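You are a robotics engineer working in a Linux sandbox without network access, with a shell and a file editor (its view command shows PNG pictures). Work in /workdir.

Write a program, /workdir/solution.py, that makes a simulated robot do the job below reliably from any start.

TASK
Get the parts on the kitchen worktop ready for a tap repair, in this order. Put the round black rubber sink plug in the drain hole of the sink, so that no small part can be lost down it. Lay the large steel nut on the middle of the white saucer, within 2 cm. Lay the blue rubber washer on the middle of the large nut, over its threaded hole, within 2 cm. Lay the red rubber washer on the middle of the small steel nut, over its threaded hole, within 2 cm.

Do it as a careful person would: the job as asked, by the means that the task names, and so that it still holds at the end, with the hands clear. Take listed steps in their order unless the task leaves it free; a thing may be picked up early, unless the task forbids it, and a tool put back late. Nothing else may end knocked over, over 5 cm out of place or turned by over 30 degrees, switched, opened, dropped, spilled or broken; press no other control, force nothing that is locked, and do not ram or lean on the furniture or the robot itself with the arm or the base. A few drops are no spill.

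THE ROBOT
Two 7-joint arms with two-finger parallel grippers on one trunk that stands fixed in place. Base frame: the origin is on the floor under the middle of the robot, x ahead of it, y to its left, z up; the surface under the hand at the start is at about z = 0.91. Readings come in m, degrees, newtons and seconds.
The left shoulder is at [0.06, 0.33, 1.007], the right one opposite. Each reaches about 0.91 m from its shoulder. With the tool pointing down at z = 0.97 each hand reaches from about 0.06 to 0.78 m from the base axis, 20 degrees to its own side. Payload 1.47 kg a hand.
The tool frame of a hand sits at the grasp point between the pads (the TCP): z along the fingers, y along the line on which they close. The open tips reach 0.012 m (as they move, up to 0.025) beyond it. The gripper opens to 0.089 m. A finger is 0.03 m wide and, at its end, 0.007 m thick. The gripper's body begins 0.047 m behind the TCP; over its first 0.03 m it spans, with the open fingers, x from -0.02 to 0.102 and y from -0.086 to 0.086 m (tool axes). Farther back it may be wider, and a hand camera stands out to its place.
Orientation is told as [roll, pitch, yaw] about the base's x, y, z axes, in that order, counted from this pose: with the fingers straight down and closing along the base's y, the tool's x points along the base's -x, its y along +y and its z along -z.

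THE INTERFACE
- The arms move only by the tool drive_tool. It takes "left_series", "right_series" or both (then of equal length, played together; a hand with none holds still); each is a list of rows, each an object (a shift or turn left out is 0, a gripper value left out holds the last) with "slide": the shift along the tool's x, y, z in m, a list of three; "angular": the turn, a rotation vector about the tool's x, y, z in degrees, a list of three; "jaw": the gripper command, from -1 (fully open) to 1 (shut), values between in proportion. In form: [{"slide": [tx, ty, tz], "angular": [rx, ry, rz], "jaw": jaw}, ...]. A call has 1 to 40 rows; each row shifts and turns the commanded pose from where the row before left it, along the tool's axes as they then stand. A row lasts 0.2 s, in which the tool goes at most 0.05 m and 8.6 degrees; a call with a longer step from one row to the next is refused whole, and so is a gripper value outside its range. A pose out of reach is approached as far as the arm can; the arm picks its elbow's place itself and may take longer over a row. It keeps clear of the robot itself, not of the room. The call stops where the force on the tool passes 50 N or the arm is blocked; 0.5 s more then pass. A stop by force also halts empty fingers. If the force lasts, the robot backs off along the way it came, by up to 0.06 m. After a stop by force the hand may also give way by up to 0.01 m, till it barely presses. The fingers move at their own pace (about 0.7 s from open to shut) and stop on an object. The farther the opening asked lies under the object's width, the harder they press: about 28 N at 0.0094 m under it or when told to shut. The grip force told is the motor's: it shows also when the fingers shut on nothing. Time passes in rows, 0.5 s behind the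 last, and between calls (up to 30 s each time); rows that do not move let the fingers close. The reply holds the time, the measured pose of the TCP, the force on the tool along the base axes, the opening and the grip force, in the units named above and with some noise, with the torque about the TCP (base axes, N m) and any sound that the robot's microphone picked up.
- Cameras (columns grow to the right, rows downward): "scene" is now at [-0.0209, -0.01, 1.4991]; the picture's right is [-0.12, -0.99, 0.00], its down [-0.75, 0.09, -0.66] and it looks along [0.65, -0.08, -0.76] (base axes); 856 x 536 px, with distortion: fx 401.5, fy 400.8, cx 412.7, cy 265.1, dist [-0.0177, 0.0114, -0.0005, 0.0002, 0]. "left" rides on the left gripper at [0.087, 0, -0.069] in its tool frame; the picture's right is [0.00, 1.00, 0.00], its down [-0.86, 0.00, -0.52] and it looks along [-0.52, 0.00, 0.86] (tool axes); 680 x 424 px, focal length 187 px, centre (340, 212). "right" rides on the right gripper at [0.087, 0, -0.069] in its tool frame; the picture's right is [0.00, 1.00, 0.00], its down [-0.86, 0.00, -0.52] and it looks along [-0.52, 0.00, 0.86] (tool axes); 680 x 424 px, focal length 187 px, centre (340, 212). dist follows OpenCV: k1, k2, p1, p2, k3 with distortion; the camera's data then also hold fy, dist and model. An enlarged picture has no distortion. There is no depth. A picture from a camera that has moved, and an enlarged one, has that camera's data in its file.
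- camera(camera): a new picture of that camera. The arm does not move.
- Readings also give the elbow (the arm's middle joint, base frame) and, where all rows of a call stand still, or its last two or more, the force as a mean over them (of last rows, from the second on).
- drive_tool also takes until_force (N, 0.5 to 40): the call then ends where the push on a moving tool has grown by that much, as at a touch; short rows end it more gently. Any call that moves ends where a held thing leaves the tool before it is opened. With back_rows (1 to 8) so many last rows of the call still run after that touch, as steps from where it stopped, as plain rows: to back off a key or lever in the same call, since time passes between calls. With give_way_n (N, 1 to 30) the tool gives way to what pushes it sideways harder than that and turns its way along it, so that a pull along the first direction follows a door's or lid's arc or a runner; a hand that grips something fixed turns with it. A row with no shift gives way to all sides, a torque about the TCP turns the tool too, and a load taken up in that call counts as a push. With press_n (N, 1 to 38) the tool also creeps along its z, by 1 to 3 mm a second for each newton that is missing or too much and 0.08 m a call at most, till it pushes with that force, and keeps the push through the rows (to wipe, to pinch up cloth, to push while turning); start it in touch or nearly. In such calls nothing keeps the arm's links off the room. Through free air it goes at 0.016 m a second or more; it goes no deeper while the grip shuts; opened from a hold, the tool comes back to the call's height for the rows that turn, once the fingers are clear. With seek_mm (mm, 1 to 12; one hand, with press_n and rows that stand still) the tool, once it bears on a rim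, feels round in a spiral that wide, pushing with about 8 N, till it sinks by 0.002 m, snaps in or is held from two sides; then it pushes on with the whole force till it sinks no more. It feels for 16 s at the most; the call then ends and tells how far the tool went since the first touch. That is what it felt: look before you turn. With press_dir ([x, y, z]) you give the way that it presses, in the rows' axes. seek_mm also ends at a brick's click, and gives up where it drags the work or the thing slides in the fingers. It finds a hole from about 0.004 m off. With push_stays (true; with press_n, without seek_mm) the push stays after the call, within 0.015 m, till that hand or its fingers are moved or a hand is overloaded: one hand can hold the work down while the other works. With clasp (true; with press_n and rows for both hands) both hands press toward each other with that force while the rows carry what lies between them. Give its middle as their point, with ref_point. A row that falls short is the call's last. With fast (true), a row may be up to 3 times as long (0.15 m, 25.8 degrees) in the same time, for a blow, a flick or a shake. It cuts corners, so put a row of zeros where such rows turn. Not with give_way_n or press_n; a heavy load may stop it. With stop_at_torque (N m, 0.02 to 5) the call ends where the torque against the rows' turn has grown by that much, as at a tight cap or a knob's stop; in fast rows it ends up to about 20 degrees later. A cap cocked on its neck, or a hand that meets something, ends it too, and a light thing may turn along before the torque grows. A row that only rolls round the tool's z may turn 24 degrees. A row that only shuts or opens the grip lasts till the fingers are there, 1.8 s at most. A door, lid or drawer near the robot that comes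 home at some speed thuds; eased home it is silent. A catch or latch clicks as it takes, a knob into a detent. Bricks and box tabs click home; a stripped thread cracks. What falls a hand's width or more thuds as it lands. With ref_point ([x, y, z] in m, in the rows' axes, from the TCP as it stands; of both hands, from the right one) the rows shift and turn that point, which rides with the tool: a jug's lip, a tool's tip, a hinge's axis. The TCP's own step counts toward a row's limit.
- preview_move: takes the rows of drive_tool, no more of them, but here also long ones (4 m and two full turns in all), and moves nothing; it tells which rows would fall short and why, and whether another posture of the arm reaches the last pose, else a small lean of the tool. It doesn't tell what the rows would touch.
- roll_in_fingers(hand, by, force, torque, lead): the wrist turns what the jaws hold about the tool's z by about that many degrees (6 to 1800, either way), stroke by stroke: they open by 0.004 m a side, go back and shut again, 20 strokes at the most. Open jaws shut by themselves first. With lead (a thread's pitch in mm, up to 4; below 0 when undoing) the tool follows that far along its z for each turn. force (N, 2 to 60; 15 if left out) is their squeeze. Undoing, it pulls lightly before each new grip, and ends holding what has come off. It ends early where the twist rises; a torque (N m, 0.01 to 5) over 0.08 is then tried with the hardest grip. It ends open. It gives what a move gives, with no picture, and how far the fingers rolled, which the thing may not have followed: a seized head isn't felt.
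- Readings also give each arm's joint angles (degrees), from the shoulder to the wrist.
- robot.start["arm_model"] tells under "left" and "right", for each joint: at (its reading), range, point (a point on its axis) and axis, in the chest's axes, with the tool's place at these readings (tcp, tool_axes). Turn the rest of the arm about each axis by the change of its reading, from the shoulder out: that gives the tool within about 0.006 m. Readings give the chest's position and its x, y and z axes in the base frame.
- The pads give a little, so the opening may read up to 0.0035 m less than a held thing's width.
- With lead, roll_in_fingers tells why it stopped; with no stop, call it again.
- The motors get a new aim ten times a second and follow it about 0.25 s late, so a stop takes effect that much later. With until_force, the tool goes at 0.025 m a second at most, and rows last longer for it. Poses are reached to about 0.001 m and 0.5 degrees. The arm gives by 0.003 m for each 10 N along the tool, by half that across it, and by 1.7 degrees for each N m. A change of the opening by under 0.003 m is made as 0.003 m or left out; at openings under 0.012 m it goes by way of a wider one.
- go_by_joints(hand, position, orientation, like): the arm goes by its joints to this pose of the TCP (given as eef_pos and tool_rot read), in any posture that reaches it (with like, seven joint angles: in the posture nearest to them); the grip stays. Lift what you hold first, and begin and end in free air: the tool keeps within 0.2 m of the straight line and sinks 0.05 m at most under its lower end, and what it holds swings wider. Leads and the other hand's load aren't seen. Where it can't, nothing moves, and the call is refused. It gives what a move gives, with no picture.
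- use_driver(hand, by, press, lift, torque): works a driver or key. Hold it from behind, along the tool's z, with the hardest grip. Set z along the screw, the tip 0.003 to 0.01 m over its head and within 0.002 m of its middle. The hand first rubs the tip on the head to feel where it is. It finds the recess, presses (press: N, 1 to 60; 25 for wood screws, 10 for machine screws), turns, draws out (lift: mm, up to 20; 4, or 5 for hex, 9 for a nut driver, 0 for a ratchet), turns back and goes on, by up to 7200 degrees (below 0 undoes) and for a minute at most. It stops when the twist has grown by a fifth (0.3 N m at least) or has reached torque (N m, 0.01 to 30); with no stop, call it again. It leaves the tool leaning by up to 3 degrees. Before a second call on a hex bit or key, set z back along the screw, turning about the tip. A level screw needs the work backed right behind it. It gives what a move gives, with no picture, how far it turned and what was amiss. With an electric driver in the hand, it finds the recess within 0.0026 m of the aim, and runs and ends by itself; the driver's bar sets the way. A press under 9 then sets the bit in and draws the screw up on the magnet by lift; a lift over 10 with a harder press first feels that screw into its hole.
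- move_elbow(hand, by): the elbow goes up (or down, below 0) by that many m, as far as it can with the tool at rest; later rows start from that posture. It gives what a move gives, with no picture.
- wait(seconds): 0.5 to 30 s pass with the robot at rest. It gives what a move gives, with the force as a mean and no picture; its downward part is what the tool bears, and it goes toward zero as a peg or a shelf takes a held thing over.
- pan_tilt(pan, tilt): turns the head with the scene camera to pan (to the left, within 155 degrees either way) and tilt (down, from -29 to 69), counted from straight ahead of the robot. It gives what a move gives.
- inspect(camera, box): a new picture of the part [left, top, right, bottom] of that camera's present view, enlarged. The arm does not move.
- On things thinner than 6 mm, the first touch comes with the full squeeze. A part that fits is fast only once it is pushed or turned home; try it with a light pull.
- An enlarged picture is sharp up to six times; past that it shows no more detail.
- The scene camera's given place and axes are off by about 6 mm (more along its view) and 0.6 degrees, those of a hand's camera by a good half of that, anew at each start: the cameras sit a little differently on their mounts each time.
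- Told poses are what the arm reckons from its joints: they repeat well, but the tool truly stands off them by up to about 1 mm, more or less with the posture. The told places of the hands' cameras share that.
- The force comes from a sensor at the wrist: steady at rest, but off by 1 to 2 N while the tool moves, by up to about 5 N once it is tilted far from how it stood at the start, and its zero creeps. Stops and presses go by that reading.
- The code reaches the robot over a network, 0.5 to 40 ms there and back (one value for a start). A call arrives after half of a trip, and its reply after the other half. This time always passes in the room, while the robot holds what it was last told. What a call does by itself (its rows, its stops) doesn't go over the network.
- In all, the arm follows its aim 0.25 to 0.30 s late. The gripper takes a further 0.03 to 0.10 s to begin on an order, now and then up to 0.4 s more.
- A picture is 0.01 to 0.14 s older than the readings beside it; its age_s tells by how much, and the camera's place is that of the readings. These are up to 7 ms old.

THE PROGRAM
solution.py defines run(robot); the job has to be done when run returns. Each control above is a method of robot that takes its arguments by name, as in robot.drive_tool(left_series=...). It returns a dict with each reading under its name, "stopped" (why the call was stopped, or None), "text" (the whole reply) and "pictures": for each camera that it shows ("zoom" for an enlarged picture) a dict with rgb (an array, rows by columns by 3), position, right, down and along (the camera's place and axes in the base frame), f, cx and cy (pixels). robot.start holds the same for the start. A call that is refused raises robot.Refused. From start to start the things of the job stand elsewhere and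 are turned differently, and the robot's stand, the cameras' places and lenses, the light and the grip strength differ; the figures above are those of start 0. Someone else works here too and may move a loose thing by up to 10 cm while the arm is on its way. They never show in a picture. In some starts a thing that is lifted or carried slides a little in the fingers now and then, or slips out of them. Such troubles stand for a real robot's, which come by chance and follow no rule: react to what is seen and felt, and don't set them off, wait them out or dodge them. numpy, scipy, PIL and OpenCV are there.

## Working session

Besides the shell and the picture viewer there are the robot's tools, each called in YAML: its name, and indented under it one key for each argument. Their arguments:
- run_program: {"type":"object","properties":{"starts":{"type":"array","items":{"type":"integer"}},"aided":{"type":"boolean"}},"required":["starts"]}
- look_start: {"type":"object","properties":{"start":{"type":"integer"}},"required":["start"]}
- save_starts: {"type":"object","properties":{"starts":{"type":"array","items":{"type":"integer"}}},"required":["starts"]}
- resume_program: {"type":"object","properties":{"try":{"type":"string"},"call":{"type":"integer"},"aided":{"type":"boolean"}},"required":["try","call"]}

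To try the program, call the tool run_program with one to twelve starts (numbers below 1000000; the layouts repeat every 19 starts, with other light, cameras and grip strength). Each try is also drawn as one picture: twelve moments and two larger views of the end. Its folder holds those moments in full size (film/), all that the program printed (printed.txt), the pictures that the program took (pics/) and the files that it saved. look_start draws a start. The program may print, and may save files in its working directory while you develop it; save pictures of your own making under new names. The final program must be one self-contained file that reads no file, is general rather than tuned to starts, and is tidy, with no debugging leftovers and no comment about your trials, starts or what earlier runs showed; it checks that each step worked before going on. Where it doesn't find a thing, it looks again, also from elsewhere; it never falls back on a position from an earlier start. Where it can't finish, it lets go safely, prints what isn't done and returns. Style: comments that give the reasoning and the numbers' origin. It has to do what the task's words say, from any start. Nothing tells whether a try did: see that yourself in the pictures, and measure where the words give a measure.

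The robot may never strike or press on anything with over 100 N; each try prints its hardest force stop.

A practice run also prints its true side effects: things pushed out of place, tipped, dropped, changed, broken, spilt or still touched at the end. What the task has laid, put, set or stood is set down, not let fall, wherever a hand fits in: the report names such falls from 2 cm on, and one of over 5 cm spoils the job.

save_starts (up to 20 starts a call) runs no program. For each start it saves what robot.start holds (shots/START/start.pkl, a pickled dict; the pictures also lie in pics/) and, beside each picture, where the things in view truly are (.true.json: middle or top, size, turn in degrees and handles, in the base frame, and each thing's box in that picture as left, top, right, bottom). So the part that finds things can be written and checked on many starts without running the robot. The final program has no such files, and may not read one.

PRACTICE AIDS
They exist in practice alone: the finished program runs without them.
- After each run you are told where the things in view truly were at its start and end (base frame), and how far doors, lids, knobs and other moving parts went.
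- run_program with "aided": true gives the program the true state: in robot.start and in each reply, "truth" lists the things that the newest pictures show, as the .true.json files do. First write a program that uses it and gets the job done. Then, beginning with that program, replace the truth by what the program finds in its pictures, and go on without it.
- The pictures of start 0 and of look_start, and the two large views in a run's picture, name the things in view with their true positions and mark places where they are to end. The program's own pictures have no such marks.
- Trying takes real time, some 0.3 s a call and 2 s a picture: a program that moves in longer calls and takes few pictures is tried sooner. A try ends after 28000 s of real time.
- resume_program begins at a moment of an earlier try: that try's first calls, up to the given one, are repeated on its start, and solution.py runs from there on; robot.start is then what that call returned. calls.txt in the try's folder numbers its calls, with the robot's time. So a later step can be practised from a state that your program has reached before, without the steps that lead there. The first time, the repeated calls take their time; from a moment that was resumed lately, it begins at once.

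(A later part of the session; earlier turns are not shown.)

```bash
cd /workdir && cat src/20_arm.py src/30_hand.py
```

```text
# --------------------------------------------------------------------------------------------------
# The robot's body, as balls. Shapes were measured from its outline in pictures.
# --------------------------------------------------------------------------------------------------

FULL_OPENING = 0.089
FINGER_WIDTH = 0.03
CAMERA_IN_TOOL = np.array([0.087, 0.0, -0.069])
CAMERA_SQUINT = 31 * DEG                        # by which the hand's camera looks at the fingers
HEAD_AND_MAST = (0.09, (-0.102, 0, 0.7), (-0.102, 0, 1.45), (-0.03, 0, 1.5))

LINK_RODS = (                                   # left arm: joint (from 0) that carries it, radius, line
    (1, 0.058, (0, -0.06, 0), (0, -0.06, 0.1), (0, 0, 0.11), (0, 0, 0.24)),
    (2, 0.052, (0, 0, -0.05), (0.052, -0.015, 0), (0.052, 0.07, 0)),
    (3, 0.05, (0, 0.07, 0), (-0.078, 0.05, 0.09), (-0.078, 0, 0.12), (-0.078, 0, 0.2)),
    (4, 0.04, (0, 0, -0.15), (0, 0.055, -0.07), (0, 0.055, 0)),
    (5, 0.04, (0, 0.03, 0), (0, -0.015, 0), (-0.076, 0, 0), (-0.076, 0, 0.08)),
)
HAND_RODS = (                                   # in the tool's axes: radius, line
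    (0.042, (0, 0, -0.17), (0, 0, -0.13)),                                  # flange
    (0.035, (0, -0.02, -0.105), (0, 0.02, -0.105)),                         # body
    (0.026, (0, -0.029, -0.07), (0, 0.029, -0.07)),
    (0.014, (0, -0.05, -0.145), (0, 0.05, -0.145)),                         # connectors
    (0.02, (-0.04, 0, -0.082), (-0.04, 0, -0.102)),                         # box on the back
    (0.011, (0.04, 0, -0.112), (0.078, 0, -0.085)),                         # camera bracket
    (0.021, (0.088, 0, -0.072), (0.088, 0, -0.073)),                        # camera
)


def tip_length(opening):
    """How far the fingertips stand out beyond the TCP, felt on the worktop at these openings."""
    return np.interp(opening, (0, 0.008, 0.027, 0.036, 0.045, 0.058, 0.071, 0.089),
                     (0.0243, 0.0251, 0.025, 0.0245, 0.0234, 0.0214, 0.0186, 0.0123))


def balls_along(radius, *corners):
    """Rows of [x, y, z, radius] that lie close enough together to fill a bent rod."""
    centres = [corners[0]]
    for a, b in zip(corners, corners[1:]):
        count = int(np.linalg.norm(np.subtract(b, a)) / max(radius, 0.014)) + 1
        centres.extend(np.linspace(a, b, count + 1)[1:])
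    return np.column_stack([centres, np.full(len(centres), radius)])


def finger_balls(opening):
    tip, balls = tip_length(opening), []
    for side in (-1, 1):
        y = side * (opening / 2 + 0.004)
        balls += [balls_along(0.008, (x, y, tip - 0.008), (x, y, tip - 0.035)) for x in (-0.008, 0.008)]
        balls.append(balls_along(0.016, (0, y + side * 0.006, tip - 0.048),     # the linkage's knee
                                 (0, y + side * 0.026, tip - 0.072)))
    return np.vstack(balls)


def tool_axes(poses):
    """The tool's x, y and z axes, as columns."""
    ch, sh = np.cos(poses[..., 3]), np.sin(poses[..., 3])
    ct, st = np.cos(poses[..., 4]), np.sin(poses[..., 4])
    return np.stack([np.stack([ct * ch, sh, st * ch], -1),
                     np.stack([ct * sh, -ch, st * sh], -1),
                     np.stack([st, 0 * st, -ct], -1)], -2)


def shifted(poses, shift):
    poses = np.array(poses, float)
    poses[..., :3] += shift
    return poses


def stride(step):
    """Size of a step between poses: a radian of turn moves the wrist by about 0.2 m."""
    return np.linalg.norm(step * (1, 1, 1, 0.2, 0.2), axis=-1)


class Arm:
    """Kinematics of one arm, for many postures at once."""

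    def __init__(self, model, chest, side):
        # Turn the given joints back, from the wrist inward, to get the arm at zero readings.
        points = np.vstack([model["point"], model["tcp"]]) + chest
        axes = np.vstack([model["axis"], model["tool_axes"]]).astype(float)
        axes /= np.linalg.norm(axes, axis=1, keepdims=True)
        for joint in range(6, -1, -1):
            undo = Rotation.from_rotvec(-axes[joint] * model["at"][joint] * DEG)
            points[joint + 1:] = undo.apply(points[joint + 1:] - points[joint]) + points[joint]
            axes[joint + 1:] = undo.apply(axes[joint + 1:])
        self.points, self.axes, self.tool = points, axes[:7], axes[7:].T
        self.shoulder, self.side = points[1], side
        self.skew = np.cross(np.eye(3), self.axes[:, None])
        self.limits = np.array(model["range"]) * DEG
        self.limits[3, 0] = 28 * DEG            # the elbow is straight at 23 degrees
        self.limits[5] = (-88 * DEG, 135 * DEG)  # folded further, the hand meets the forearm
        self.links = [(joint, balls_along(*rod) * (1, side, 1, 1)) for joint, *rod in LINK_RODS]
        self.hand = np.vstack([balls_along(*rod) for rod in HAND_RODS])

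    def frames(self, joints):
        """Origins and axes of the seven links and of the tool, for rows of joint angles."""
        angle = joints[..., None, None]
        turns = np.eye(3) + np.sin(angle) * self.skew + (1 - np.cos(angle)) * (self.skew @ self.skew)
        origins, axes = [np.tile(self.points[0], (len(joints), 1))], [turns[:, 0]]
        for joint in range(1, 8):
            origins.append(origins[-1] + axes[-1] @ (self.points[joint] - self.points[joint - 1]))
            axes.append(axes[-1] @ (turns[:, joint] if joint < 7 else self.tool))
        return np.stack(origins, 1), np.stack(axes, 1)

    def follow(self, joints, paths):
        """Postures along paths (count, steps, 5), and how far the tool stays behind each pose.

        drive_tool takes the least joint motion that follows its rows, and so does this.
        """
        joints = np.broadcast_to(joints, (len(paths), 7))
        postures, misses = [], []
        for poses in paths.swapaxes(0, 1):
            for _ in range(2):
                origins, axes = self.frames(joints)
                hinges = (axes[:, :7] @ self.axes[..., None])[..., 0]
                jacobian = np.concatenate([np.cross(hinges, origins[:, 7:] - origins[:, :7]),
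                                           0.3 * hinges], 2)
                twist = np.cross(axes[:, 7], tool_axes(poses), axis=1).sum(2) / 2
                error = np.hstack([poses[:, :3] - origins[:, 7], 0.3 * twist])
                damped = jacobian.swapaxes(1, 2) @ jacobian + 1e-4 * np.eye(6)
                change = (jacobian @ np.linalg.solve(damped, error[..., None]))[..., 0]
                joints = joints + np.clip(change, -0.3, 0.3)
            postures.append(joints)
            misses.append(np.linalg.norm(error, axis=1))
        return np.stack(postures, 1), np.stack(misses, 1)

    def balls(self, joints, fingers):
        """Centres (postures, balls, 3), radii, and the part each ball is of: 0 arm, 1 hand, 2 finger."""
        origins, axes = self.frames(joints)
        groups = self.links + [(7, self.hand), (7, fingers)]
        centres = [origins[:, None, i] + balls[:, :3] @ axes[:, i].swapaxes(1, 2) for i, balls in groups]
        parts = np.repeat([0] * len(self.links) + [1, 2], [len(balls) for _, balls in groups])
        return np.concatenate(centres, 1), np.concatenate([balls[:, 3] for _, balls in groups]), parts


# --------------------------------------------------------------------------------------------------
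# Planning
# --------------------------------------------------------------------------------------------------

LEAST_ROOM = 0.008      # covers the error of the kitchen's model and of its place
AMPLE_ROOM = 0.035      # more than this is not worth a detour
ARM_MARGIN = 0.01       # extra for the links, whose touch the wrist's sensor would not feel
SELF_MARGIN = 0.03      # extra toward the robot's own body, where it stops short by itself
TRAVEL_HEIGHT = 0.026   # extra under travelling fingers: so high is the tallest loose thing


def subdivide(corners, step):
    """Poses along straight legs between corners (count, corners, 5), at most a step apart."""
    legs = [corners[:, :1]]
    for a, b in zip(corners.swapaxes(0, 1), corners.swapaxes(0, 1)[1:]):
        share = np.linspace(0, 1, int(stride(b - a).max() / step) + 2)[1:, None]
        legs.append(a[:, None] + share * (b - a)[:, None])
    return np.concatenate(legs, 1)


class Planner:
    """Finds ways for one arm from where it stands."""

    def __init__(self, kitchen, arm, joints, pose, fingers, other_arm=()):
        self.kitchen, self.arm, self.joints, self.pose, self.fingers = kitchen, arm, joints, pose, fingers
        body = np.array([*balls_along(*HEAD_AND_MAST), *other_arm])
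        self.from_body = Field(lambda points: (cdist(points, body[:, :3]) - body[:, 3]).min(1),
                               (-0.4, -1, 0.7), (0.95, 1.2, 1.6), 0.04)
        self.random = np.random.default_rng(0)

    def room(self, postures, misses, travelling=True):
        """Least clearance in each posture; being out of reach or near a joint's end counts too."""
        joints = postures.reshape(-1, 7)
        centres, radii, parts = self.arm.balls(joints, self.fingers)
        counter = self.kitchen.from_counter(centres) - radii
        # The counter's height is well known, so a little more than the travel height is ample.
        counter[:, parts == 2] = 3 * (counter[:, parts == 2] - TRAVEL_HEIGHT) if travelling else np.inf
        furniture = np.minimum(self.kitchen.from_fixtures(centres) - radii, counter)
        distance = np.minimum(furniture - ARM_MARGIN * (parts == 0),
                              self.from_body(centres) - radii - SELF_MARGIN)
        own_shoulder = np.linalg.norm(centres[:, parts > 0] - self.arm.shoulder, axis=2).min(1) - 0.16
        slack = np.minimum(joints - self.arm.limits[:, 0], self.arm.limits[:, 1] - joints).min(1)
        room = np.min([distance.min(1), own_shoulder, 0.1 * slack,
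                       AMPLE_ROOM * (1.5 - misses.ravel() / 0.004)], axis=0)
        return np.minimum(room, AMPLE_ROOM).reshape(misses.shape)

    def unwound(self, poses):
        """The poses with headings that keep the last joint nearest to the middle of its range."""
        def bearing(pose):
            return np.arctan2(pose[..., 1] - self.arm.shoulder[1], pose[..., 0] - self.arm.shoulder[0])
        middle = self.pose[3] - self.arm.side * self.joints[6] + bearing(poses) - bearing(self.pose)
        poses = np.array(poses)
        poses[..., 3] += 2 * np.pi * np.round((middle - poses[..., 3]) / (2 * np.pi))
        return poses

    def rate(self, options):
        """Least room of each option (count, poses, 5): a pose to travel to and the approach from it."""
        options = self.unwound(options)
        way = np.linspace(self.pose, options[:, 0], 16, axis=1)
        postures, misses = self.arm.follow(self.joints, np.concatenate([way, options], 1))
        postures, misses = postures[:, 16:], misses[:, 16:]
        return np.minimum(self.room(postures[:, :1], misses[:, :1])[:, 0],
                          self.room(postures, misses, travelling=False).min(1))

    def judge(self, corners, step, low):
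        """Cost of ways through these corners, their poses, and the room at each pose."""
        paths = subdivide(corners, step)
        room = self.room(*self.arm.follow(self.joints, paths))
        steps = stride(np.diff(paths, axis=1))
        height = np.maximum(paths[:, 1:, 2] - max(self.pose[2], corners[0, -1, 2]), 0)
        pinch = (1 - room[:, 1:] / AMPLE_ROOM) ** 2
        # A way may start in a tighter place than is allowed, provided that it gets no tighter.
        breach = np.maximum(np.minimum(LEAST_ROOM, room[:, 0] - 0.001) - room.min(1), 0)
        cost = (steps * (1 + 12 * pinch + 30 * low * height)).sum(1) + 300 * breach
        return cost, breach, paths, room

    def route(self, goal, low=False):
        """Corners of a clear way to the goal, or None. With low, it keeps near the worktop.

        Two or three corners are drawn at random, and drawn again round the best of them.
        """
        goal = self.unwound(goal)
        direct = np.array([[self.pose, goal]])
        _, breach, _, room = self.judge(direct, 0.01, low)
        if breach[0] == 0 and room.min() > min(room[0, 0], room[0, -1], 0.025) - 0.002:
            return direct[0]
        for count, spread in ((2, 1.0), (3, 1.5)):
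            mean = np.linspace(self.pose, goal, count + 2)
            scatter = np.zeros_like(mean)
            scatter[1:-1] = spread * np.array([0.08, 0.08, 0.05, 0.5, 0.25])
            best = mean[None]
            for _ in range(10):
                corners = np.concatenate([best, self.random.normal(mean, scatter, (60, *mean.shape))])
                best = corners[np.argsort(self.judge(corners, 0.035, low)[0])[:8]]
                mean, scatter = best.mean(0), 0.4 * scatter + 0.6 * best.std(0)
            cost, breach, _, _ = self.judge(best, 0.008, low)
            if breach[cost.argmin()] == 0:
                return best[cost.argmin()]
        return None

    def legs(self, corners):
        """The end and the least room of each leg; none turns by so much that its way is in doubt."""
        _, _, (path,), (room,) = self.judge(corners[None], 0.008, False)
        first = 0
        for index in range(1, len(path)):
            at_corner = np.isclose(path[index], corners[1:]).all(1).any()
            if at_corner or abs(path[index, 3] - path[first, 3]) > 150 * DEG:
                yield path[index], room[first:index + 1].min()
                first = index


# --------------------------------------------------------------------------------------------------
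# Moving a hand
# --------------------------------------------------------------------------------------------------

TOOL_AT_REST = np.diag([-1.0, 1.0, -1.0])       # the tool's axes at roll, pitch and yaw zero
BRISK, GENTLE, CREEP = 0.028, 0.01, 0.003       # strides of a row; 0.03 is the longest turn allowed
TOUCH = 2.5                                     # N, just over the force sensor's error in motion
BUMP = 10                                       # N, over its error with the tool tilted far as well
CAREFUL_ROOM = 0.02                             # with less room, a leg goes slowly and feels for a bump


class Hand:
    """One arm and its gripper. The readings are shared with the other hand and kept up to date."""

    def __init__(self, robot, readings, name, kitchen):
        self.robot, self.readings, self.name, self.kitchen = robot, readings, name, kitchen
        self.side = 1 if name == "left" else -1
        self.arm = Arm(readings["arm_model"][name], readings["chest position"], self.side)
        self.other = None
        self.parked = False
        self.asked = FULL_OPENING
        self.load = np.zeros((0, 4))            # balls round a held thing, in the tool's axes

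    def reading(self, what):
        return np.array(self.readings[f"{self.name}_{what}"], float)

    @property
    def position(self):
        return self.reading("eef_pos")

    @property
    def axes(self):
        return Rotation.from_euler("xyz", self.reading("tool_rot") * DEG).as_matrix() @ TOOL_AT_REST

    @property
    def pose(self):
        x, y, z = self.axes.T
        return np.array([*self.position, np.arctan2(y[0], -y[1]), np.arctan2(x[2], -z[2])])

    @property
    def joints(self):
        return self.reading("joint angles") * DEG

    @property
    def opening(self):
        return float(self.reading("width"))

    @property
    def holding(self):
        """Empty fingers reach the opening that was asked; the least squeeze used is 0.004."""
        return self.opening > self.asked + 0.0015

    def balls(self):
        centres, radii, _ = self.arm.balls(self.joints[None], finger_balls(self.opening))
        return np.column_stack([centres[0], radii])

    def planner(self, opening=None, alone=False):
        fingers = np.vstack([finger_balls(opening or self.opening), self.load])
        return Planner(self.kitchen, self.arm, self.joints, self.pose, fingers,
                       () if alone else self.other.balls())

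    def drive(self, rows, **options):
        """Play the rows, 40 to a call, and return why they were stopped, or None."""
        self.parked = False
        for first in range(0, len(rows), 40):
            reply = self.robot.drive_tool(**{f"{self.name}_series": rows[first:first + 40]}, **options)
            self.readings.update(reply)
            if reply["stopped"]:
                return reply["stopped"]
        return None

    def set_opening(self, opening):
        self.asked = opening
        self.drive([{"jaw": 1 - 2 * opening / FULL_OPENING}])

    def glide(self, goal, step, **options):
        """Go straight to a pose, turning the shorter way, and return why it stopped, or None."""
        start = self.pose
        start[3] += 2 * np.pi * np.round((goal[3] - start[3]) / (2 * np.pi))
        poses = subdivide(np.array([[start, goal]]), step)[0]
        axes = tool_axes(poses)
        axes[0] = self.axes
        slides = np.einsum("nij,ni->nj", axes[:-1], np.diff(poses[:, :3], axis=0))
        turns = Rotation.from_matrix(axes[:-1].swapaxes(1, 2) @ axes[1:]).as_rotvec() / DEG
        rows = []
        for slide, turn in zip(slides, turns):
            parts = int(np.linalg.norm(turn) / 8.5) + 1
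            rows += parts * [{"slide": (slide / parts).tolist(), "angular": (turn / parts).tolist()}]
        return self.drive(rows, **options)

    def go(self, goal, careful=True):
        """Go straight to a pose through free air; back off and complain if something is in the way."""
        start, held = self.pose, self.holding
        stopped = self.glide(goal, GENTLE, until_force=BUMP) if careful else self.glide(goal, BRISK)
        if held and not self.holding:
            raise Setback("it slipped out of the fingers")
        if stopped:
            back = start[:3] - self.position
            self.glide(shifted(self.pose, back * min(1, 0.02 / (np.linalg.norm(back) + 1e-6))), GENTLE)
            raise Setback(f"the {self.name} hand was {stopped}")
        if np.linalg.norm(self.position - goal[:3]) > 0.01:
            raise Setback(f"the {self.name} hand fell short of its aim")

    def feel_down(self, depth):
        """Sink by up to this depth, and tell whether something was touched."""
        return self.glide(shifted(self.pose, -depth * UP), CREEP, until_force=TOUCH) is not None

    def travel(self, options, merits):
        """Go to the first pose of the best option that a way leads to, and return that option."""
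        planner = self.planner()
        merits = np.array(merits, float)
        for _ in range(4):
            if merits.max() == -np.inf:
                break
            option = planner.unwound(options[merits.argmax()])
            corners = planner.route(option[0], low=self.holding)
            if corners is not None:
                for corner, room in planner.legs(corners):
                    self.go(corner, careful=room < CAREFUL_ROOM)
                return option
            # Options much like this one would be shut off in the same way.
            merits[stride(planner.unwound(options[:, 0]) - option[0]) < 0.08] = -np.inf
        raise Setback(f"no clear way for the {self.name} hand")

    def park(self):
        """Draw the hand back to its own side, with the wrist unwound and the elbow up."""
        if self.parked:
            return
        options = np.array([[[x, self.side * y, z, self.side * turn * DEG, 0]] for x in (0.22, 0.28, 0.34)
                            for y in (0.2, 0.28, 0.36, 0.44, 0.52) for z in (1.02, 1.1) for turn in (-40, 0, 40)])
        room = self.planner().rate(options)
        aside = self.side * options[:, 0, 1] - options[:, 0, 0]
        self.travel(options, merit(room, 0.02 * aside - 0.001 * np.abs(options[:, 0, 3])))
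        self.readings.update(self.robot.move_elbow(hand=self.name, by=0.1))
        self.parked = True


def merit(room, liking):
    """Rank options by their room plus a liking, in metres of room that it is worth."""
    return np.where(room >= LEAST_ROOM, room + liking, -np.inf)
```

```bash
cd /workdir && cat src/40_things.py src/50_vision.py
```

```text
# --------------------------------------------------------------------------------------------------
# The loose things and how they are held. Sizes were measured in enlarged pictures.
# --------------------------------------------------------------------------------------------------

@dataclass(frozen=True)
class Grasp:
    width: float        # of the part between the fingers
    squeeze: float      # how much narrower the opening is asked: about 11 N on rubber, 28 N on steel
    ledge: float        # height of what the open fingertips come down on
    gap: float          # by which the shut fingertips stay above that
    slant: float        # by how much the edge of a tilted fingertip may rise where it holds
    tilts: tuple        # degrees


@dataclass(frozen=True)
class Kind:
    name: str
    radius: float
    height: float
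    seat: float = 0.0   # height at which a thing laid on it rests
    sides: int = 0      # 0 if it is round
    grasp: Grasp = None


@dataclass
class Sighting:
    foot: np.ndarray    # the middle of its underside
    turn: float = 0.0   # heading that a flat of a nut faces


# The plug is taken by its knob, which allows the steep tilts that get under and behind the tap.
PLUG = Kind("sink plug", 0.027, 0.026, grasp=Grasp(0.015, 0.009, 0.005, 0.002, 0.008, tuple(range(-20, 61, 10))))
LARGE_NUT = Kind("large nut", 0.0145, 0.013, 0.013, 6, Grasp(0.025, 0.009, 0, 0.003, 0.004, (0, 10, 20, 30)))
BLUE_WASHER = Kind("blue washer", 0.0175, 0.003, grasp=Grasp(0.035, 0.004, 0, 0.0003, 0.0015, (0, 8, 16)))
RED_WASHER = Kind("red washer", 0.012, 0.003, grasp=Grasp(0.0235, 0.004, 0, 0.0003, 0.0015, (0, 8, 16)))
SMALL_NUT = Kind("small nut", 0.009, 0.008, 0.008, 6)
SAUCER = Kind("saucer", 0.06, 0.018, 0.0045)
KEY_TAG = Kind("key tag", 0.016, 0.003)         # not part of the job, but fingers must miss it
DRAIN = Kind("drain", 0.04, 0.0)

LOOSE = (PLUG, SAUCER, LARGE_NUT, SMALL_NUT, BLUE_WASHER, RED_WASHER, KEY_TAG)
STEPS = ((PLUG, DRAIN), (LARGE_NUT, SAUCER), (BLUE_WASHER, LARGE_NUT), (RED_WASHER, SMALL_NUT))

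PLAY = 0.016            # the open fingers leave 0.008 a side, twice the hand camera's error
FEEL = 0.008            # the last stretch, which is made straight down and by touch
HOVER = 0.034           # from here the hand's camera has the thing in the middle of its picture


def foot_in_tool(kind, tilt):
    """Where the foot of a well-held thing is, in the tool's axes.

    A tilted fingertip has one corner lowest; the thing has to be near enough to that corner
    for the pad to reach down its side.
    """
    grasp, lean = kind.grasp, abs(tilt)
    rise = max(np.tan(lean), 1e-6)
    from_corner = (min(FINGER_WIDTH * np.cos(lean), grasp.slant / rise) - grasp.slant * rise) / 2
    way = 1 if tilt >= 0 else -1
    corner = np.array([-way * FINGER_WIDTH / 2, 0, tip_length(grasp.width)])
    return corner + np.array([way * from_corner, 0, -grasp.ledge - grasp.gap]) @ tool_axes(np.array([0, 0, 0, 0, tilt]))


def approaches(foot, headings, tilt, held):
    """For each heading: the pose to hover at, halfway, where feeling begins, and with the thing at foot."""
    poses = np.array([[*foot, heading, tilt] for heading in headings])
    axes = tool_axes(poses)
    poses[:, :3] -= axes @ held
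    near = shifted(poses, FEEL * UP)
    # Back out along the fingers, but rise enough to travel even when they lie nearly flat.
    hover = shifted(near, HOVER * (UP - np.sin(tilt) * np.cross(axes[..., 1], -UP)))
    return np.stack([hover, (hover + near) / 2, near, poses], 1)


def finger_room(poses, opening, neighbours):
    """Room between the fingertips and (kind, sighting) pairs; those are seen closely, so it counts triple."""
    axes = tool_axes(poses)
    tips = poses[:, :3] + tip_length(opening) * axes[..., 2]
    room = np.full(len(poses), AMPLE_ROOM)
    for kind, sighting in neighbours:
        offset = (sighting.foot - tips) * (1, 1, 0)
        across = np.abs((offset * axes[..., 1]).sum(1))
        along = np.sqrt(np.maximum((offset ** 2).sum(1) - across ** 2, 0))
        distance = np.hypot(np.maximum(along - FINGER_WIDTH / 2, 0), np.maximum(across - opening / 2 - 0.008, 0))
        room = np.minimum(room, LEAST_ROOM + 3 * (distance - kind.radius))
    return room


# --------------------------------------------------------------------------------------------------
# Seeing. Steel mirrors its surroundings and the worktop glares, so brightness says little. Things
# are found by their outlines instead: by how well the edges in a picture run along them.
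# --------------------------------------------------------------------------------------------------

def project(picture, points):
    """Columns and rows at which a picture shows points; far outside it for those behind the camera."""
    offset = points - np.array(picture["position"])
    depth = np.maximum(offset @ picture["along"], 1e-6)
    x, y = (np.clip(offset @ picture[axis] / depth, -9, 9) for axis in ("right", "down"))
    k1, k2, p1, p2, k3 = picture.get("dist", np.zeros(5))
    r2 = np.minimum(x * x + y * y, 2)
    radial = 1 + r2 * (k1 + r2 * (k2 + r2 * k3))
    x, y = (x * radial + 2 * p1 * x * y + p2 * (r2 + 2 * x * x),
            y * radial + 2 * p2 * x * y + p1 * (r2 + 2 * y * y))
    return picture["cx"] + picture["f"] * x, picture["cy"] + picture.get("fy", picture["f"]) * y


def edge_field(image, seen=True):
    """Edges as complex numbers: twice the angle of the colour gradient, so that light on dark
    equals dark on light, and a length that nears 1 where the gradient stands out of the grain."""
    image = cv2.GaussianBlur(np.sqrt(image.astype(np.float32) + 4), (0, 0), 0.8)
    gradient = cv2.Sobel(image, -1, 1, 0) + 1j * cv2.Sobel(image, -1, 0, 1)
    energy = (np.abs(gradient) ** 2).sum(2)
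    seen = np.broadcast_to(seen, energy.shape)
    grain = 6 * np.median(energy[seen]) if seen.any() else 0
    # Weighing against the strongest edge close by keeps the ridge of a strong edge narrow.
    return seen * (gradient ** 2).sum(2) / (0.8 * energy + 0.2 * cv2.dilate(energy, np.ones((5, 5))) + grain + 0.1)


def camera_error(picture, position, axes, opening):
    """How far a hand's camera sits from its told place, in the tool's axes, and how well that fits.

    The fingers are in every picture at a known place, so the camera is shifted till their edges
    lie on the edges seen. What its tilt adds is nearly the same for a thing just past the fingers.
    """
    half, tip, inner = FINGER_WIDTH / 2, tip_length(opening), opening / 2
    outer = inner + 0.0058
    outline = np.array([(half, outer, tip - 0.016), (half, outer, tip), (half, inner, tip),
                        (-half, inner, tip), (-half, inner, tip - 0.036)])
    starts, ends = (np.vstack([part, part * (1, -1, 1)]) for part in (outline[:-1], outline[1:]))
    share = np.linspace(0.1, 0.9, 9)[:, None, None]
    points = position + (starts + share * (ends - starts)) @ axes.T
    u, v = project(picture, position + np.array([starts, ends]) @ axes.T)
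    across = -np.exp(2j * np.arctan2(v[1] - v[0], u[1] - u[0]))
    edges = edge_field(picture["rgb"])
    error = np.zeros(3)
    for step, count in ((0.0007, 14), (0.0002, 5)):
        steps = np.arange(-count, count + 1) * step
        errors = error + np.stack(np.meshgrid(steps, steps, steps), -1).reshape(-1, 3)
        u, v = project(picture, points - (errors @ axes.T)[:, None, None])
        fits = (ndimage.map_coordinates(edges, (v, u), order=1) / across).real.mean((1, 2))
        error = errors[fits.argmax()]
    return error, fits.max()


class Plan:
    """A picture laid flat on a level square: rows run along x, columns along y."""

    def __init__(self, picture, middle, reach, cell):
        self.middle, self.cell, self.count = middle, cell, int(np.ceil(reach / cell))
        steps = np.arange(-self.count, self.count + 1) * cell
        points = middle + np.stack(np.meshgrid(steps, steps, [0], indexing="ij"), -1)[:, :, 0]
        u, v = project(picture, points)
        image = picture["rgb"]
        pixels = cell * picture["f"] / np.linalg.norm(middle - picture["position"])
        if pixels > 1.3:
            image = cv2.GaussianBlur(image, (0, 0), 0.4 * pixels)
        self.image = cv2.remap(image.astype(np.float32), u.astype(np.float32), v.astype(np.float32),
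                               cv2.INTER_LINEAR, borderMode=cv2.BORDER_REPLICATE)
        self.seen = (u > 3) & (u < image.shape[1] - 4) & (v > 3) & (v < image.shape[0] - 4)
        self.edges = edge_field(self.image, self.seen)

    def fit(self, polygons):
        """For every cell, the length of these outlines (corners in x, y), put there, that edges bear out."""
        half = int(max(np.abs(corners).max() for corners in polygons) / self.cell) + 2
        stencil = np.zeros((2 * half + 1, 2 * half + 1), complex)
        for corners in polygons:
            for a, b in zip(corners, corners[1:]):
                length = np.linalg.norm(b - a)
                count = int(2 * length / self.cell) + 1
                cells = half + (a + (np.arange(count)[:, None] + 0.5) / count * (b - a)) / self.cell
                across = -np.exp(2j * np.arctan2(*(b - a))) * length / count
                low = np.floor(cells).astype(int)
                for corner in np.ndindex(2, 2):
                    np.add.at(stencil, tuple((low + corner).T), across * np.abs(1 - (cells - low) - corner).prod(1))
        return sum(cv2.filter2D(part(self.edges).astype(np.float32), -1, part(stencil), borderType=cv2.BORDER_CONSTANT)
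                   for part in (np.real, np.imag))

    def peak(self, scores, reach):
        """The place of the best score within reach of the middle, to a fraction of a cell, and that score."""
        offsets = np.abs(np.arange(-self.count, self.count + 1)) * self.cell
        inside = np.maximum.outer(offsets, offsets) <= reach
        row, column = np.unravel_index(np.where(inside, scores, -np.inf).argmax(), scores.shape)
        around = scores[row - 1:row + 2, column - 1:column + 2]
        fraction = ndimage.center_of_mass(np.maximum(around - around.mean(), 1e-9))
        cell = np.array([row, column]) + fraction - 1 - self.count
        return self.middle + np.append(cell * self.cell, 0), scores[row, column]


def rectangle(x0, x1, y0, y1):
    return np.array([(x0, y0), (x1, y0), (x1, y1), (x0, y1), (x0, y0)])


def spot_sink(pictures, around, reach, cell):
    """The drain's x and y, from the outlines of the sheet and the basin, and the length borne out."""
    plans = [Plan(picture, np.append(around, SHEET_Z), reach + 0.52, cell) for picture in pictures]
    place, length = plans[0].peak(sum(plan.fit([rectangle(*SHEET), rectangle(*BASIN)]) for plan in plans), reach)
    return place[:2], length
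```

```bash
cd /workdir && cat src/60_job.py; cat dev/build.py dev/log.py dev/mock.py
```

```text
# --------------------------------------------------------------------------------------------------
# The job
# --------------------------------------------------------------------------------------------------

PATCHES = (             # patches of 0.3 m that cover the counter, the likeliest first; from the drain
    (-0.13, -0.65), (-0.13, -0.92), (0.07, -0.37), (0.2, -0.25), (0.14, -0.68),
    (0.2, -0.44), (-0.15, -0.35), (0.0, 0.0), (-0.13, -1.15),
)
PATCH_REACH = 0.17
FREE_SPOTS = [(x, y) for x in (-0.14, -0.06) for y in (-0.26, -0.34, -0.42, -0.58, -0.66, -0.74, -0.82)]
ATTEMPTS = 6            # for one step


class Job:
    def __init__(self, robot):
        self.robot = robot
        self.readings = dict(robot.start)
        self.known = {}         # kind: its latest sighting
        self.lost = {}          # kind: where it was last
        self.mistaken = []      # (kind, foot) that a close look did not bear out
        self.done = []
        self.hands = []
        self.held = None        # (hand, kind, tilt) while something is in the fingers

    # Seeing ---------------------------------------------------------------------------------------

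    def take(self, camera):
        return self.robot.camera(camera=camera)["pictures"][camera]

    def enlarge(self, camera, view, point, reach):
        """An enlarged picture of what lies within reach of the point in the camera's present view."""
        rows, columns = self.robot.start["pictures"][camera]["rgb"].shape[:2]
        u, v = project(view, point + reach * np.array([(1, 0, 0), (-1, 0, 0), (0, 1, 0), (0, -1, 0), (0, 0, 0)]))
        share = np.clip(max(np.ptp(u) / columns, np.ptp(v) / rows), 1 / 6, 1)
        left = np.clip((u.min() + u.max() - share * columns) / 2, 0, (1 - share) * columns)
        top = np.clip((v.min() + v.max() - share * rows) / 2, 0, (1 - share) * rows)
        box = [int(edge) for edge in (left, top, left + share * columns, top + share * rows)]
        return self.robot.inspect(camera=camera, box=box)["pictures"]["zoom"]

    def hand_view(self, hand, point, reach):
        first = self.robot.start["pictures"][hand.name]
        x, y, z = hand.axes.T
        cos, sin = np.cos(CAMERA_SQUINT), np.sin(CAMERA_SQUINT)
        view = {**first, "position": hand.position + hand.axes @ CAMERA_IN_TOOL,
                "right": y, "down": -cos * x - sin * z, "along": cos * z - sin * x}
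        return self.enlarge(hand.name, view, point, reach)

    def turn_head(self, point):
        x, y, z = point - self.robot.start["pictures"]["scene"]["position"]
        self.robot.pan_tilt(pan=float(np.arctan2(y, x) / DEG), tilt=float(min(np.arctan2(-z, np.hypot(x, y)) / DEG, 69)))
        return self.take("scene")

    def head_view(self, point, reach):
        """An enlarged picture from the head, which turns only if the point is far off its axis."""
        offset = point - self.scene["position"]
        if offset @ self.scene["along"] < np.cos(20 * DEG) * np.linalg.norm(offset):
            self.scene = self.turn_head(point)
        return self.enlarge("scene", self.scene, point, reach)

    def view_from_above(self, point, reach, swing=0.0):
        """Take a hand to where its camera has the point in sight, swung round it from straight behind."""
        poses = np.array([[*point, heading * DEG, tilt * DEG] for heading in range(0, 360, 20)
                          for tilt in (0, 20, 40, 55)] * 2)
        axes = tool_axes(poses)
        # The line of sight passes 20 degrees above the fingers, through the free half of the picture.
        sight = axes @ (-np.sin(10 * DEG), 0, np.cos(10 * DEG))
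        eyes = point - np.repeat((0.3, 0.22), len(poses) // 2)[:, None] * sight
        poses[:, :3] = eyes - axes @ CAMERA_IN_TOOL
        rim = [point + 0.025 * np.array(side) for side in ((1, 0, 0), (-1, 0, 0), (0, 1, 0), (0, -1, 0))]
        clear = np.mean([self.kitchen.in_sight(eyes, place) for place in rim], axis=0)
        merits = []
        for hand in self.hands:
            x, y, _ = point - hand.arm.shoulder
            liking = 0.05 * clear + 0.008 * np.cos(poses[:, 3] - np.arctan2(y, x) - swing) - 0.005 * poses[:, 4]
            merits.append(merit(hand.planner(alone=True).rate(poses[:, None]), liking - 0.02 * np.hypot(x, y)))
        hand, merits = max(zip(self.hands, merits), key=lambda pair: pair[1].max())
        hand.other.park()
        hand.travel(poses[:, None], merits)
        return self.hand_view(hand, point, reach)

    def on_surface(self, xy):
        return np.array([*xy[:2], self.kitchen.surface(xy)])

    def support(self, kind, xy):
        """Height at which a thing at xy rests: on the counter, or on the saucer or a nut there."""
        height = self.kitchen.surface(xy)
        for other, sighting in self.known.items():
            if other.seat and other is not kind and kind.grasp:
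                if np.linalg.norm(sighting.foot[:2] - xy[:2]) < 0.75 * other.radius:
                    height = max(height, sighting.foot[2] + other.seat)
        return height

    def sight(self, picture, kind, around, reach):
        """Look for a resting thing in a picture, and look again at the height it turns out to have."""
        sighting = spot(picture, kind, around, reach)
        if sighting is not None:
            height = self.support(kind, sighting.foot)
            if abs(height - around[2]) > 0.001:
                ray = sighting.foot - picture["position"]
                sighting = spot(picture, kind, sighting.foot + ray * (height - around[2]) / ray[2], 0.012)
        return sighting

    def scan(self, picture, around, reach, kinds):
        """Note those of these things that a picture from afar shows."""
        body = np.vstack([hand.balls() for hand in self.hands])
        for kind in kinds:
            sighting = self.sight(picture, kind, around, reach)
            if sighting is None or any(k is kind and np.linalg.norm(foot - sighting.foot) < 0.02
                                       for k, foot in self.mistaken):
                continue
            eye = np.array(picture["position"])
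            behind = from_line(body[:, :3], eye + 0.04 * picture["along"], sighting.foot) < body[:, 3]
            if not behind.any():
                self.known[kind] = sighting

    def views(self, places, reach):
        """Pictures of these places, from the head first and then from the hands, from several sides."""
        for place in places:
            yield self.head_view(place, reach), place
        for swing in (0, 70, -70):
            for place in places:
                try:
                    yield self.view_from_above(place, reach, swing * DEG), place
                except Setback:
                    continue
            self.mistaken.clear()

    def find(self, kind):
        """The thing's sighting; if there is none, it is searched for, first round where it was last."""
            places = [self.on_surface(self.kitchen.origin[:2] + patch) for patch in PATCHES]
            if kind in self.lost:
                last = self.on_surface(self.lost[kind])
                places = [last] + sorted(places, key=lambda place: np.linalg.norm(place - last))
            elif kind is PLUG:
                places.sort(key=lambda place: self.kitchen.surface(place) != SHEET_Z)
            for picture, place in self.views(places, PATCH_REACH):
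                self.scan(picture, place, PATCH_REACH, [k for k in LOOSE if k not in self.known and k not in self.carried()])
                if kind in self.known:
                    break
            else:
                raise Setback(f"the {kind.name} was not found")
        return self.known[kind]

    def carried(self):
        return [self.held[1]] if self.held else []

    def forget(self, kind, place=None):
        sighting = self.known.pop(kind, None)
        if place is not None or sighting is not None:
            self.lost[kind] = sighting.foot if place is None else place

    def look_closely(self, hand, kind):
        """Renew the sightings of a thing under the hand and of its neighbours; return the picture."""
        around = self.known[kind].foot
        picture = self.hand_view(hand, around, max(0.05, kind.radius + 0.02))
        sighting = self.sight(picture, kind, around, 0.03)
        if sighting is None:
            sighting = self.sight(self.take(hand.name), kind, around, 0.13)
        if sighting is None:
            if kind is not DRAIN:
                self.mistaken.append((kind, around))
                self.forget(kind)
            raise Setback(f"the {kind.name} is not where it was seen")
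        self.known[kind] = sighting
        laid = [thing for thing, _ in self.done] + self.carried()
        self.scan(picture, self.on_surface(around), 0.06, [k for k in LOOSE if k is not kind and k not in laid])
        return picture

    # Handling -------------------------------------------------------------------------------------

    def rate(self, hand, kind, foot, options):
        """Room of approaches to a place, with the furniture and with the things that lie beside it."""
        opening = kind.grasp.width + PLAY
        neighbours = [(other, sighting) for other, sighting in self.known.items() if other is not kind
                      and sighting.foot[2] + other.height > foot[2] - 0.002
                      and np.linalg.norm(sighting.foot[:2] - foot[:2]) > 0.75 * other.radius]
        return np.minimum(hand.planner(opening, alone=True).rate(options),
                          np.maximum(finger_room(options[:, -1], opening, neighbours), LEAST_ROOM))

    @staticmethod
    def ease(hand, options):
        """Liking for headings that keep the wrist unwound and the hand as it is."""
        x, y, _ = options[0, 0, :3] - hand.arm.shoulder
        headings = options[:, 0, 3]
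        return 0.002 * np.cos(headings - np.arctan2(y, x)) + 0.001 * np.cos((headings - hand.pose[3] + np.pi) % (2 * np.pi) / 2 - np.pi / 2) ** 20

    def choose_grasp(self, kind, seat):
        """The hand, its approaches and their merits; a grasp that also fits at the seat is preferred."""
        thing = self.known[kind]
        around = np.arange(0, 360, 10) * DEG
        headings = thing.turn + np.arange(30, 360, 60) * DEG if kind.sides else around
        tilts = np.array(kind.grasp.tilts) * DEG
        picks = np.concatenate([approaches(thing.foot, headings, t, foot_in_tool(kind, t)) for t in tilts])
        puts = np.concatenate([approaches(seat, around, t, foot_in_tool(kind, t)) for t in tilts])
        choices = []
        for hand in self.hands:
            pick_room = self.rate(hand, kind, thing.foot, picks)
            put_room = self.rate(hand, kind, seat, puts).reshape(len(tilts), -1).max(1).repeat(len(headings))
            # A grasp that does not fit at the seat costs a stop on the way and a second grasp.
            cost = np.where(put_room >= LEAST_ROOM, 0.5 * (AMPLE_ROOM - put_room), 0.016)
            lean = (0.006 if kind is PLUG else 0.08) * np.abs(picks[:, 0, 4])
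            near = 0.002 * (np.linalg.norm(hand.position - thing.foot) < 0.12)
            choices.append((hand, picks, merit(pick_room, self.ease(hand, picks) + near - cost - lean)))
        return max(choices, key=lambda choice: choice[2].max())

    def pick(self, kind, seat):
        grasp = kind.grasp
        self.find(kind)
        option = None
        for _ in range(5):
            hand, options, merits = self.choose_grasp(kind, seat)
            best = hand.planner().unwound(options[merits.argmax()])
            if option is not None and merits.max() > -np.inf and stride(best[0] - hand.planner().unwound(hand.pose)) < 0.005:
                option = best
                break
            hand.other.park()
            if abs(hand.opening - grasp.width - PLAY) > 0.003:
                hand.set_opening(grasp.width + PLAY)
            option = hand.travel(options, merits)
            self.look_closely(hand, kind)
        else:
            raise Setback(f"the hand could not be lined up with the {kind.name}")
        hover, _, near, grip = option
        hand.go(near)
        # The fingertips go out as they shut, so they touch down open and are then raised by that.
        outreach = (tip_length(grasp.width) - tip_length(hand.opening)) * np.cos(grip[4])
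        touched = hand.feel_down(FEEL + grasp.gap + outreach + 0.012)
        grip[2], expected = hand.position[2] + grasp.gap + outreach, grip[2]
        if touched and grip[2] < expected + 0.006:
            hand.go(grip)
            hand.set_opening(grasp.width - grasp.squeeze)
            if hand.holding and abs(hand.opening - grasp.width) < 0.005:
                self.held = hand, kind, grip[4]
                self.forget(kind)
                ring = [(np.cos(a), np.sin(a), 0) for a in np.arange(8) * 45 * DEG]
                centres = foot_in_tool(kind, grip[4]) + ((kind.radius - 0.008) * np.array(ring) + 0.012 * UP) @ tool_axes(grip)
                hand.load = np.column_stack([centres, np.full(8, 0.008)])
                hand.go(near)
                hand.go(hover)
                return
            hand.set_opening(grasp.width + PLAY)
        hand.go(near)
        hand.go(hover)
        raise Setback(f"the fingers missed the {kind.name}")

    def carry_to(self, seat, aside):
        """Bring the held thing over a seat; return the approach, or None if this grasp does not fit there."""
        hand, kind, tilt = self.held
        options = approaches(seat, np.arange(0, 360, 10) * DEG, tilt, foot_in_tool(kind, tilt))
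        # Hovering a little short of the seat lets the camera see it past the held thing.
        options[:, 0, :2] -= aside * np.column_stack([np.cos(options[:, 0, 3]), np.sin(options[:, 0, 3])])
        merits = merit(self.rate(hand, kind, seat, options), self.ease(hand, options))
        return hand.travel(options, merits) if merits.max() > -np.inf else None

    def lower(self, seat, heading, held):
        """Set the held thing down on a seat by touch, let go, and rise to where the camera sees it."""
        hand, kind, tilt = self.held
        hover, halfway, near, down = approaches(seat, [heading], tilt, held)[0]
        hand.go(halfway)
        hand.go(near)
        touched = hand.feel_down(FEEL + 0.005)
        if touched and hand.holding:
            hand.set_opening(kind.grasp.width + 0.012)
            self.known[kind] = Sighting(seat, heading + 90 * DEG)
        if not hand.holding:
            self.let_go()
        hand.go(near)
        hand.go(hover)
        if not touched:
            raise Setback(f"the {kind.name} met nothing where it was to be set down")

    def let_go(self):
        hand, kind, _ = self.held
        self.held, hand.load = None, hand.load[:0]
            self.forget(kind, hand.position)

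    def set_aside(self, toward):
        """Put the held thing on the free spot nearest to a point, where it is easy to take again."""
        hand, kind, tilt = self.held
        spots = [self.on_surface(self.kitchen.origin[:2] + spot) for spot in FREE_SPOTS]
        for seat in sorted(spots, key=lambda spot: np.linalg.norm(spot - toward)):
            if all(np.linalg.norm(seat - s.foot) > k.radius + 0.05 for k, s in self.known.items()):
                option = self.carry_to(seat, 0)
                if option is not None:
                    return self.lower(seat, option[0, 3], foot_in_tool(kind, tilt))
        raise Setback(f"there is no free spot for the {kind.name}")

    def seat(self, target):
        return self.find(target).foot + target.seat * UP

    def lay(self, kind, target):
        """Try one step. It may end with the thing set aside for a better grasp."""
        self.pick(kind, self.seat(target))
        hand, _, tilt = self.held
        for _ in range(4):
            seat = self.seat(target)
            option = self.carry_to(seat, 0.022)
            if option is None:
                return self.set_aside(seat)
            picture = self.look_closely(hand, target)
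            if np.linalg.norm(self.seat(target) - seat) < 0.008:
                break
        else:
            raise Setback(f"the hand could not be lined up with the {target.name}")
        # Seen in one picture, the held thing and its seat share the camera's error.
        held = foot_in_tool(kind, tilt)
        sighting = spot(picture, kind, hand.position + hand.axes @ held, 0.015)
        if sighting is not None:
            held = (sighting.foot - hand.position) @ hand.axes
        seat = self.seat(target)
        self.lower(seat, option[0, 3], held)
        self.look_closely(hand, kind)
        off = np.linalg.norm(self.known[kind].foot[:2] - seat[:2])
        if off > min(0.008, 0.7 * target.radius):
            raise Setback(f"the {kind.name} lies {off:.3f} m off the middle of the {target.name}")
        self.done.append((kind, target))
        print(f"The {kind.name} is on the {target.name}, {off:.3f} m from its middle.")

    def recover(self):
        """After a setback: set down what is still held, or note that it fell."""
        if self.held and self.held[0].holding:
            try:
                self.set_aside(self.held[0].position)
            except Setback as why:
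                print(f"Setback: {why}.")
        if self.held and not self.held[0].holding:
            self.let_go()

    def begin(self):
        self.scene = self.robot.start["pictures"]["scene"]
        self.kitchen = Kitchen(self.locate_sink())
        self.known[DRAIN] = Sighting(self.kitchen.origin + DRAIN_Z * UP)
        self.hands = left, right = [Hand(self.robot, self.readings, name, self.kitchen) for name in HANDS]
        left.other, right.other = right, left
        for hand in sorted(self.hands, key=lambda hand: hand.side * hand.position[1]):
            hand.park()

    def work(self):
        self.begin()
        for step in STEPS:
            for _ in range(ATTEMPTS):
                try:
                    self.lay(*step)
                except Setback as why:
                    print(f"Setback: {why}.")
                    self.recover()
                if step in self.done:
                    break
            else:
                break
        for hand in self.hands:
            hand.park()


def run(robot):
    job = Job(robot)
    job.work()
    for kind, target in STEPS:
        if (kind, target) not in job.done:
            print(f"Not done: the {kind.name} is not on the {target.name}.")
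import glob,sys
src=''.join(open(f).read() for f in sorted(glob.glob('/workdir/src/*.py')))
open('/workdir/dev/core.py','w').write(src)
if len(sys.argv)>1:
    for h in sys.argv[1:]:
        if h!='final': src+='\n\n'+open(f'/workdir/dev/{h}.py').read()
    open('/workdir/solution.py','w').write(src.rstrip('\n')+'\n')
import pickle as _pickle, time as _time
class _Logged:
    def __init__(s, robot):
        s._r = robot; s.start = robot.start; s.Refused = robot.Refused; s.log = []; s.T = {}; s.note('start', {}, robot.start)
    def note(s, name, args, reply):
        for t in reply.get('truth') or []: s.T[t['name']] = t
        for p in (reply.get('pictures') or {}).values():
            p['truth'] = {t['name']: t for t in reply.get('truth') or []}; p['call'] = len(s.log)
        s.log.append((name, args, {k: ({c: {a: b for a, b in p.items() if a != 'rgb'} for c, p in v.items()} if k == 'pictures' and v else v) for k, v in reply.items()}))
    def __getattr__(s, name):
        def call(**args):
            reply = getattr(s._r, name)(**args); s.note(name, args, reply); return reply
        return call
_run = run
QUERIES = []
def run(robot):
    r = _Logged(robot); t = _time.time()
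    try: _run(r)
    finally:
        _pickle.dump({'log': r.log, 'queries': QUERIES}, open('log.pkl', 'wb')); print('cpu', round(_time.process_time()), 'wall', round(_time.time() - t))
"kinematic stand-in for the robot, with truth perception"
import sys,time; sys.path.insert(0,'/workdir/dev')
import core, ortho
from core import *
NAMES={'sink plug':'sink plug','large nut':'m sixteen nut','small nut':'m ten nut','blue washer':'trap washer','red washer':'hose washer','saucer':'saucer','key tag':'key tag'}
class Mock:
    class Refused(Exception): pass
    def __init__(s,i,move=None):
        s.start=ortho.start(i); T=ortho.truth(i); s.o=np.array(T['sink outlet']['top'])
        if len([n for n in NAMES.values() if n in T])<7:
            import json,glob
            T={**json.load(open('/workdir/dev/extra.json')).get(str(i),{}),**T}
        s.K=Kitchen(s.o[:2]); s.things={}
        for k in LOOSE:
            t=T.get(NAMES[k.name])
            if t is None: print('no truth',k.name); continue
            p=np.array(t['centre']); p[2]=s.K.surface(p); s.things[k]=Sighting(p,t['yaw']*DEG)
        s.things[DRAIN]=Sighting(s.o)
        s.st={k:v for k,v in s.start.items() if k!='pictures'}; s.arm={h:Arm(s.start['arm_model'][h],np.array(s.start['chest position']),sd) for h,sd in(('left',1),('right',-1))}
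        s.hold=None; s.calls=0; s.pics=0; s.t=0; s.minroom=1; s.trace=[]
    def axes(s,h): return Rotation.from_euler('xyz',s.st[h+'_tool_rot'],degrees=True).as_matrix()@TOOL_AT_REST
    def drive_tool(s,until_force=None,**k):
        (key,rows),=k.items(); h=key[:-7]; s.calls+=1; assert len(rows)<=40
        p=np.array(s.st[h+'_eef_pos'],float);R=s.axes(h);q=np.radians(s.st[h+'_joint angles']);A=s.arm[h];stop=None;w=s.st[h+'_width']
        for r in rows:
            if 'jaw' in r:
                w=(1-r['jaw'])/2*0.089
                if s.hold and s.hold[0]==h and w>s.hold[1].grasp.width: s.hold=None
                for kd,t in s.things.items():
                    d=(t.foot-p)@R
                    if kd.grasp and np.linalg.norm(d-[0,0,0.025])<0.022 and w<kd.grasp.width and not s.hold and abs(d[1])<0.008 and not any(np.linalg.norm(u.foot-t.foot-kd.seat*UP)<0.004 for kk,u in s.things.items() if kk is not kd and kd.seat):
                        w=kd.grasp.width;s.hold=(h,kd,d)
                continue
            sl=np.array(r['slide']);an=np.array(r['angular']);assert np.linalg.norm(sl)<=0.05 and np.linalg.norm(an)<=8.6
            s.t+=max(0.2,np.linalg.norm(sl)/0.025 if until_force else 0)
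            p=p+R@sl;R=R@Rotation.from_rotvec(an,degrees=True).as_matrix()
            if until_force==TOUCH:
                if s.hold and s.hold[0]==h:
                    f=p+R@s.hold[2];z=s.K.surface(f)
                    for kd,t in s.things.items():
                        if kd is not s.hold[1] and kd.seat and np.linalg.norm(t.foot[:2]-f[:2])<kd.radius: z=max(z,t.foot[2]+kd.seat)
                else:
                    f=p+R[:,2]*tip_length(w)-abs(R[2,0])*0.015*UP;z=s.K.surface(f)
                    if np.linalg.norm(s.things[PLUG].foot[:2]-f[:2])<0.025: z+=0.005
                if f[2]<z: p[2]+=z-f[2];stop='touch'
            x,y,z=R.T;pose=np.array([*p,np.arctan2(y[0],-y[1]),np.arctan2(x[2],-z[2])])
            qq,m=A.follow(q,np.array([[pose,pose]]));q=qq[0,-1]
            c,rad,parts=A.balls(q[None],finger_balls(w));d=(s.K.from_fixtures(c)-rad).min();s.minroom=min(s.minroom,d)
            s.trace.append((h,q,w))
            assert m[0,-1]<0.005,m
            if s.hold and s.hold[0]==h: s.things[s.hold[1]].foot=p+R@s.hold[2]
            if stop: break
        s.t+=0.5
        s.st.update({h+'_eef_pos':p.tolist(),h+'_tool_rot':Rotation.from_matrix(R@TOOL_AT_REST).as_euler('xyz',degrees=True).tolist(),h+'_joint angles':np.degrees(q).tolist(),h+'_width':w,'stopped':stop})
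        return dict(s.st)
    def move_elbow(s,hand,by):
        A=s.arm[hand];q=np.radians(s.st[hand+'_joint angles']);R=s.axes(hand);x,y,z=R.T;pose=np.array([*s.st[hand+'_eef_pos'],np.arctan2(y[0],-y[1]),np.arctan2(x[2],-z[2])])
        for _ in range(30):
            qs=A.follow(q+np.random.default_rng(_).normal(0,0.05,(12,7)),np.tile(pose,(12,2,1)))[0][:,-1];qs=np.vstack([q,qs])
            e=A.frames(qs)[0][:,3,2]-0.02*np.abs(qs-q).sum(1);q=qs[e.argmax()]
        s.st[hand+'_joint angles']=np.degrees(q).tolist();s.st['stopped']=None;return dict(s.st)
    def pan_tilt(s,**k): return {}
    def pic(s,c):
        s.pics+=1;p=dict(s.start['pictures'][c]);p['mock']=s
        if c!='scene': p['position']=np.array(s.st[c+'_eef_pos'])+s.axes(c)@CAMERA_IN_TOOL;p['along']=s.axes(c)@[-.52,0,.86]
        return p
    def camera(s,camera): return {'pictures':{camera:s.pic(camera)}}
    def inspect(s,camera,box): return {'pictures':{'zoom':s.pic(camera)}}
def spot(pic,kind,around,reach):
    m=pic['mock'];t=m.things.get(kind)
    if t is None or np.abs(t.foot-around)[:2].max()>reach or abs(t.foot[2]-around[2])>0.03 or not m.K.in_sight(np.array(pic['position'])[None],t.foot+0.005*UP)[0]: return None
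    return Sighting(np.array([*t.foot[:2],around[2]]),t.turn)
core.spot=spot
core.Job.locate_sink=lambda self:self.robot.o[:2]
_tr=Hand.travel
def travel(self,options,merits):
    t=time.time();o=_tr(self,options,merits)
    if VERB: print('   ',self.name,(o[0,:3]-self.kitchen.origin).round(3),np.degrees(o[0,3:]).round(),'merit',np.max(merits).round(4),'n',np.isfinite(merits).sum(),'q',np.degrees(self.joints).round(),f'{time.time()-t:.1f}s')
    return o
Hand.travel=travel
VERB=True
if __name__=='__main__':
    VERB='v' in sys.argv
    for i in [int(a) for a in sys.argv[1:] if a!='v']:
        m=Mock(i);t=time.time();print('== start',i,'plug',(m.things[PLUG].foot-m.o).round(3))
        try: run(m)
        except Setback as e: print('ABORT',e)
        print('   calls',m.calls,'pics',m.pics,'robot t',round(m.t),'cpu',round(time.time()-t),'min room',round(m.minroom,4))
```

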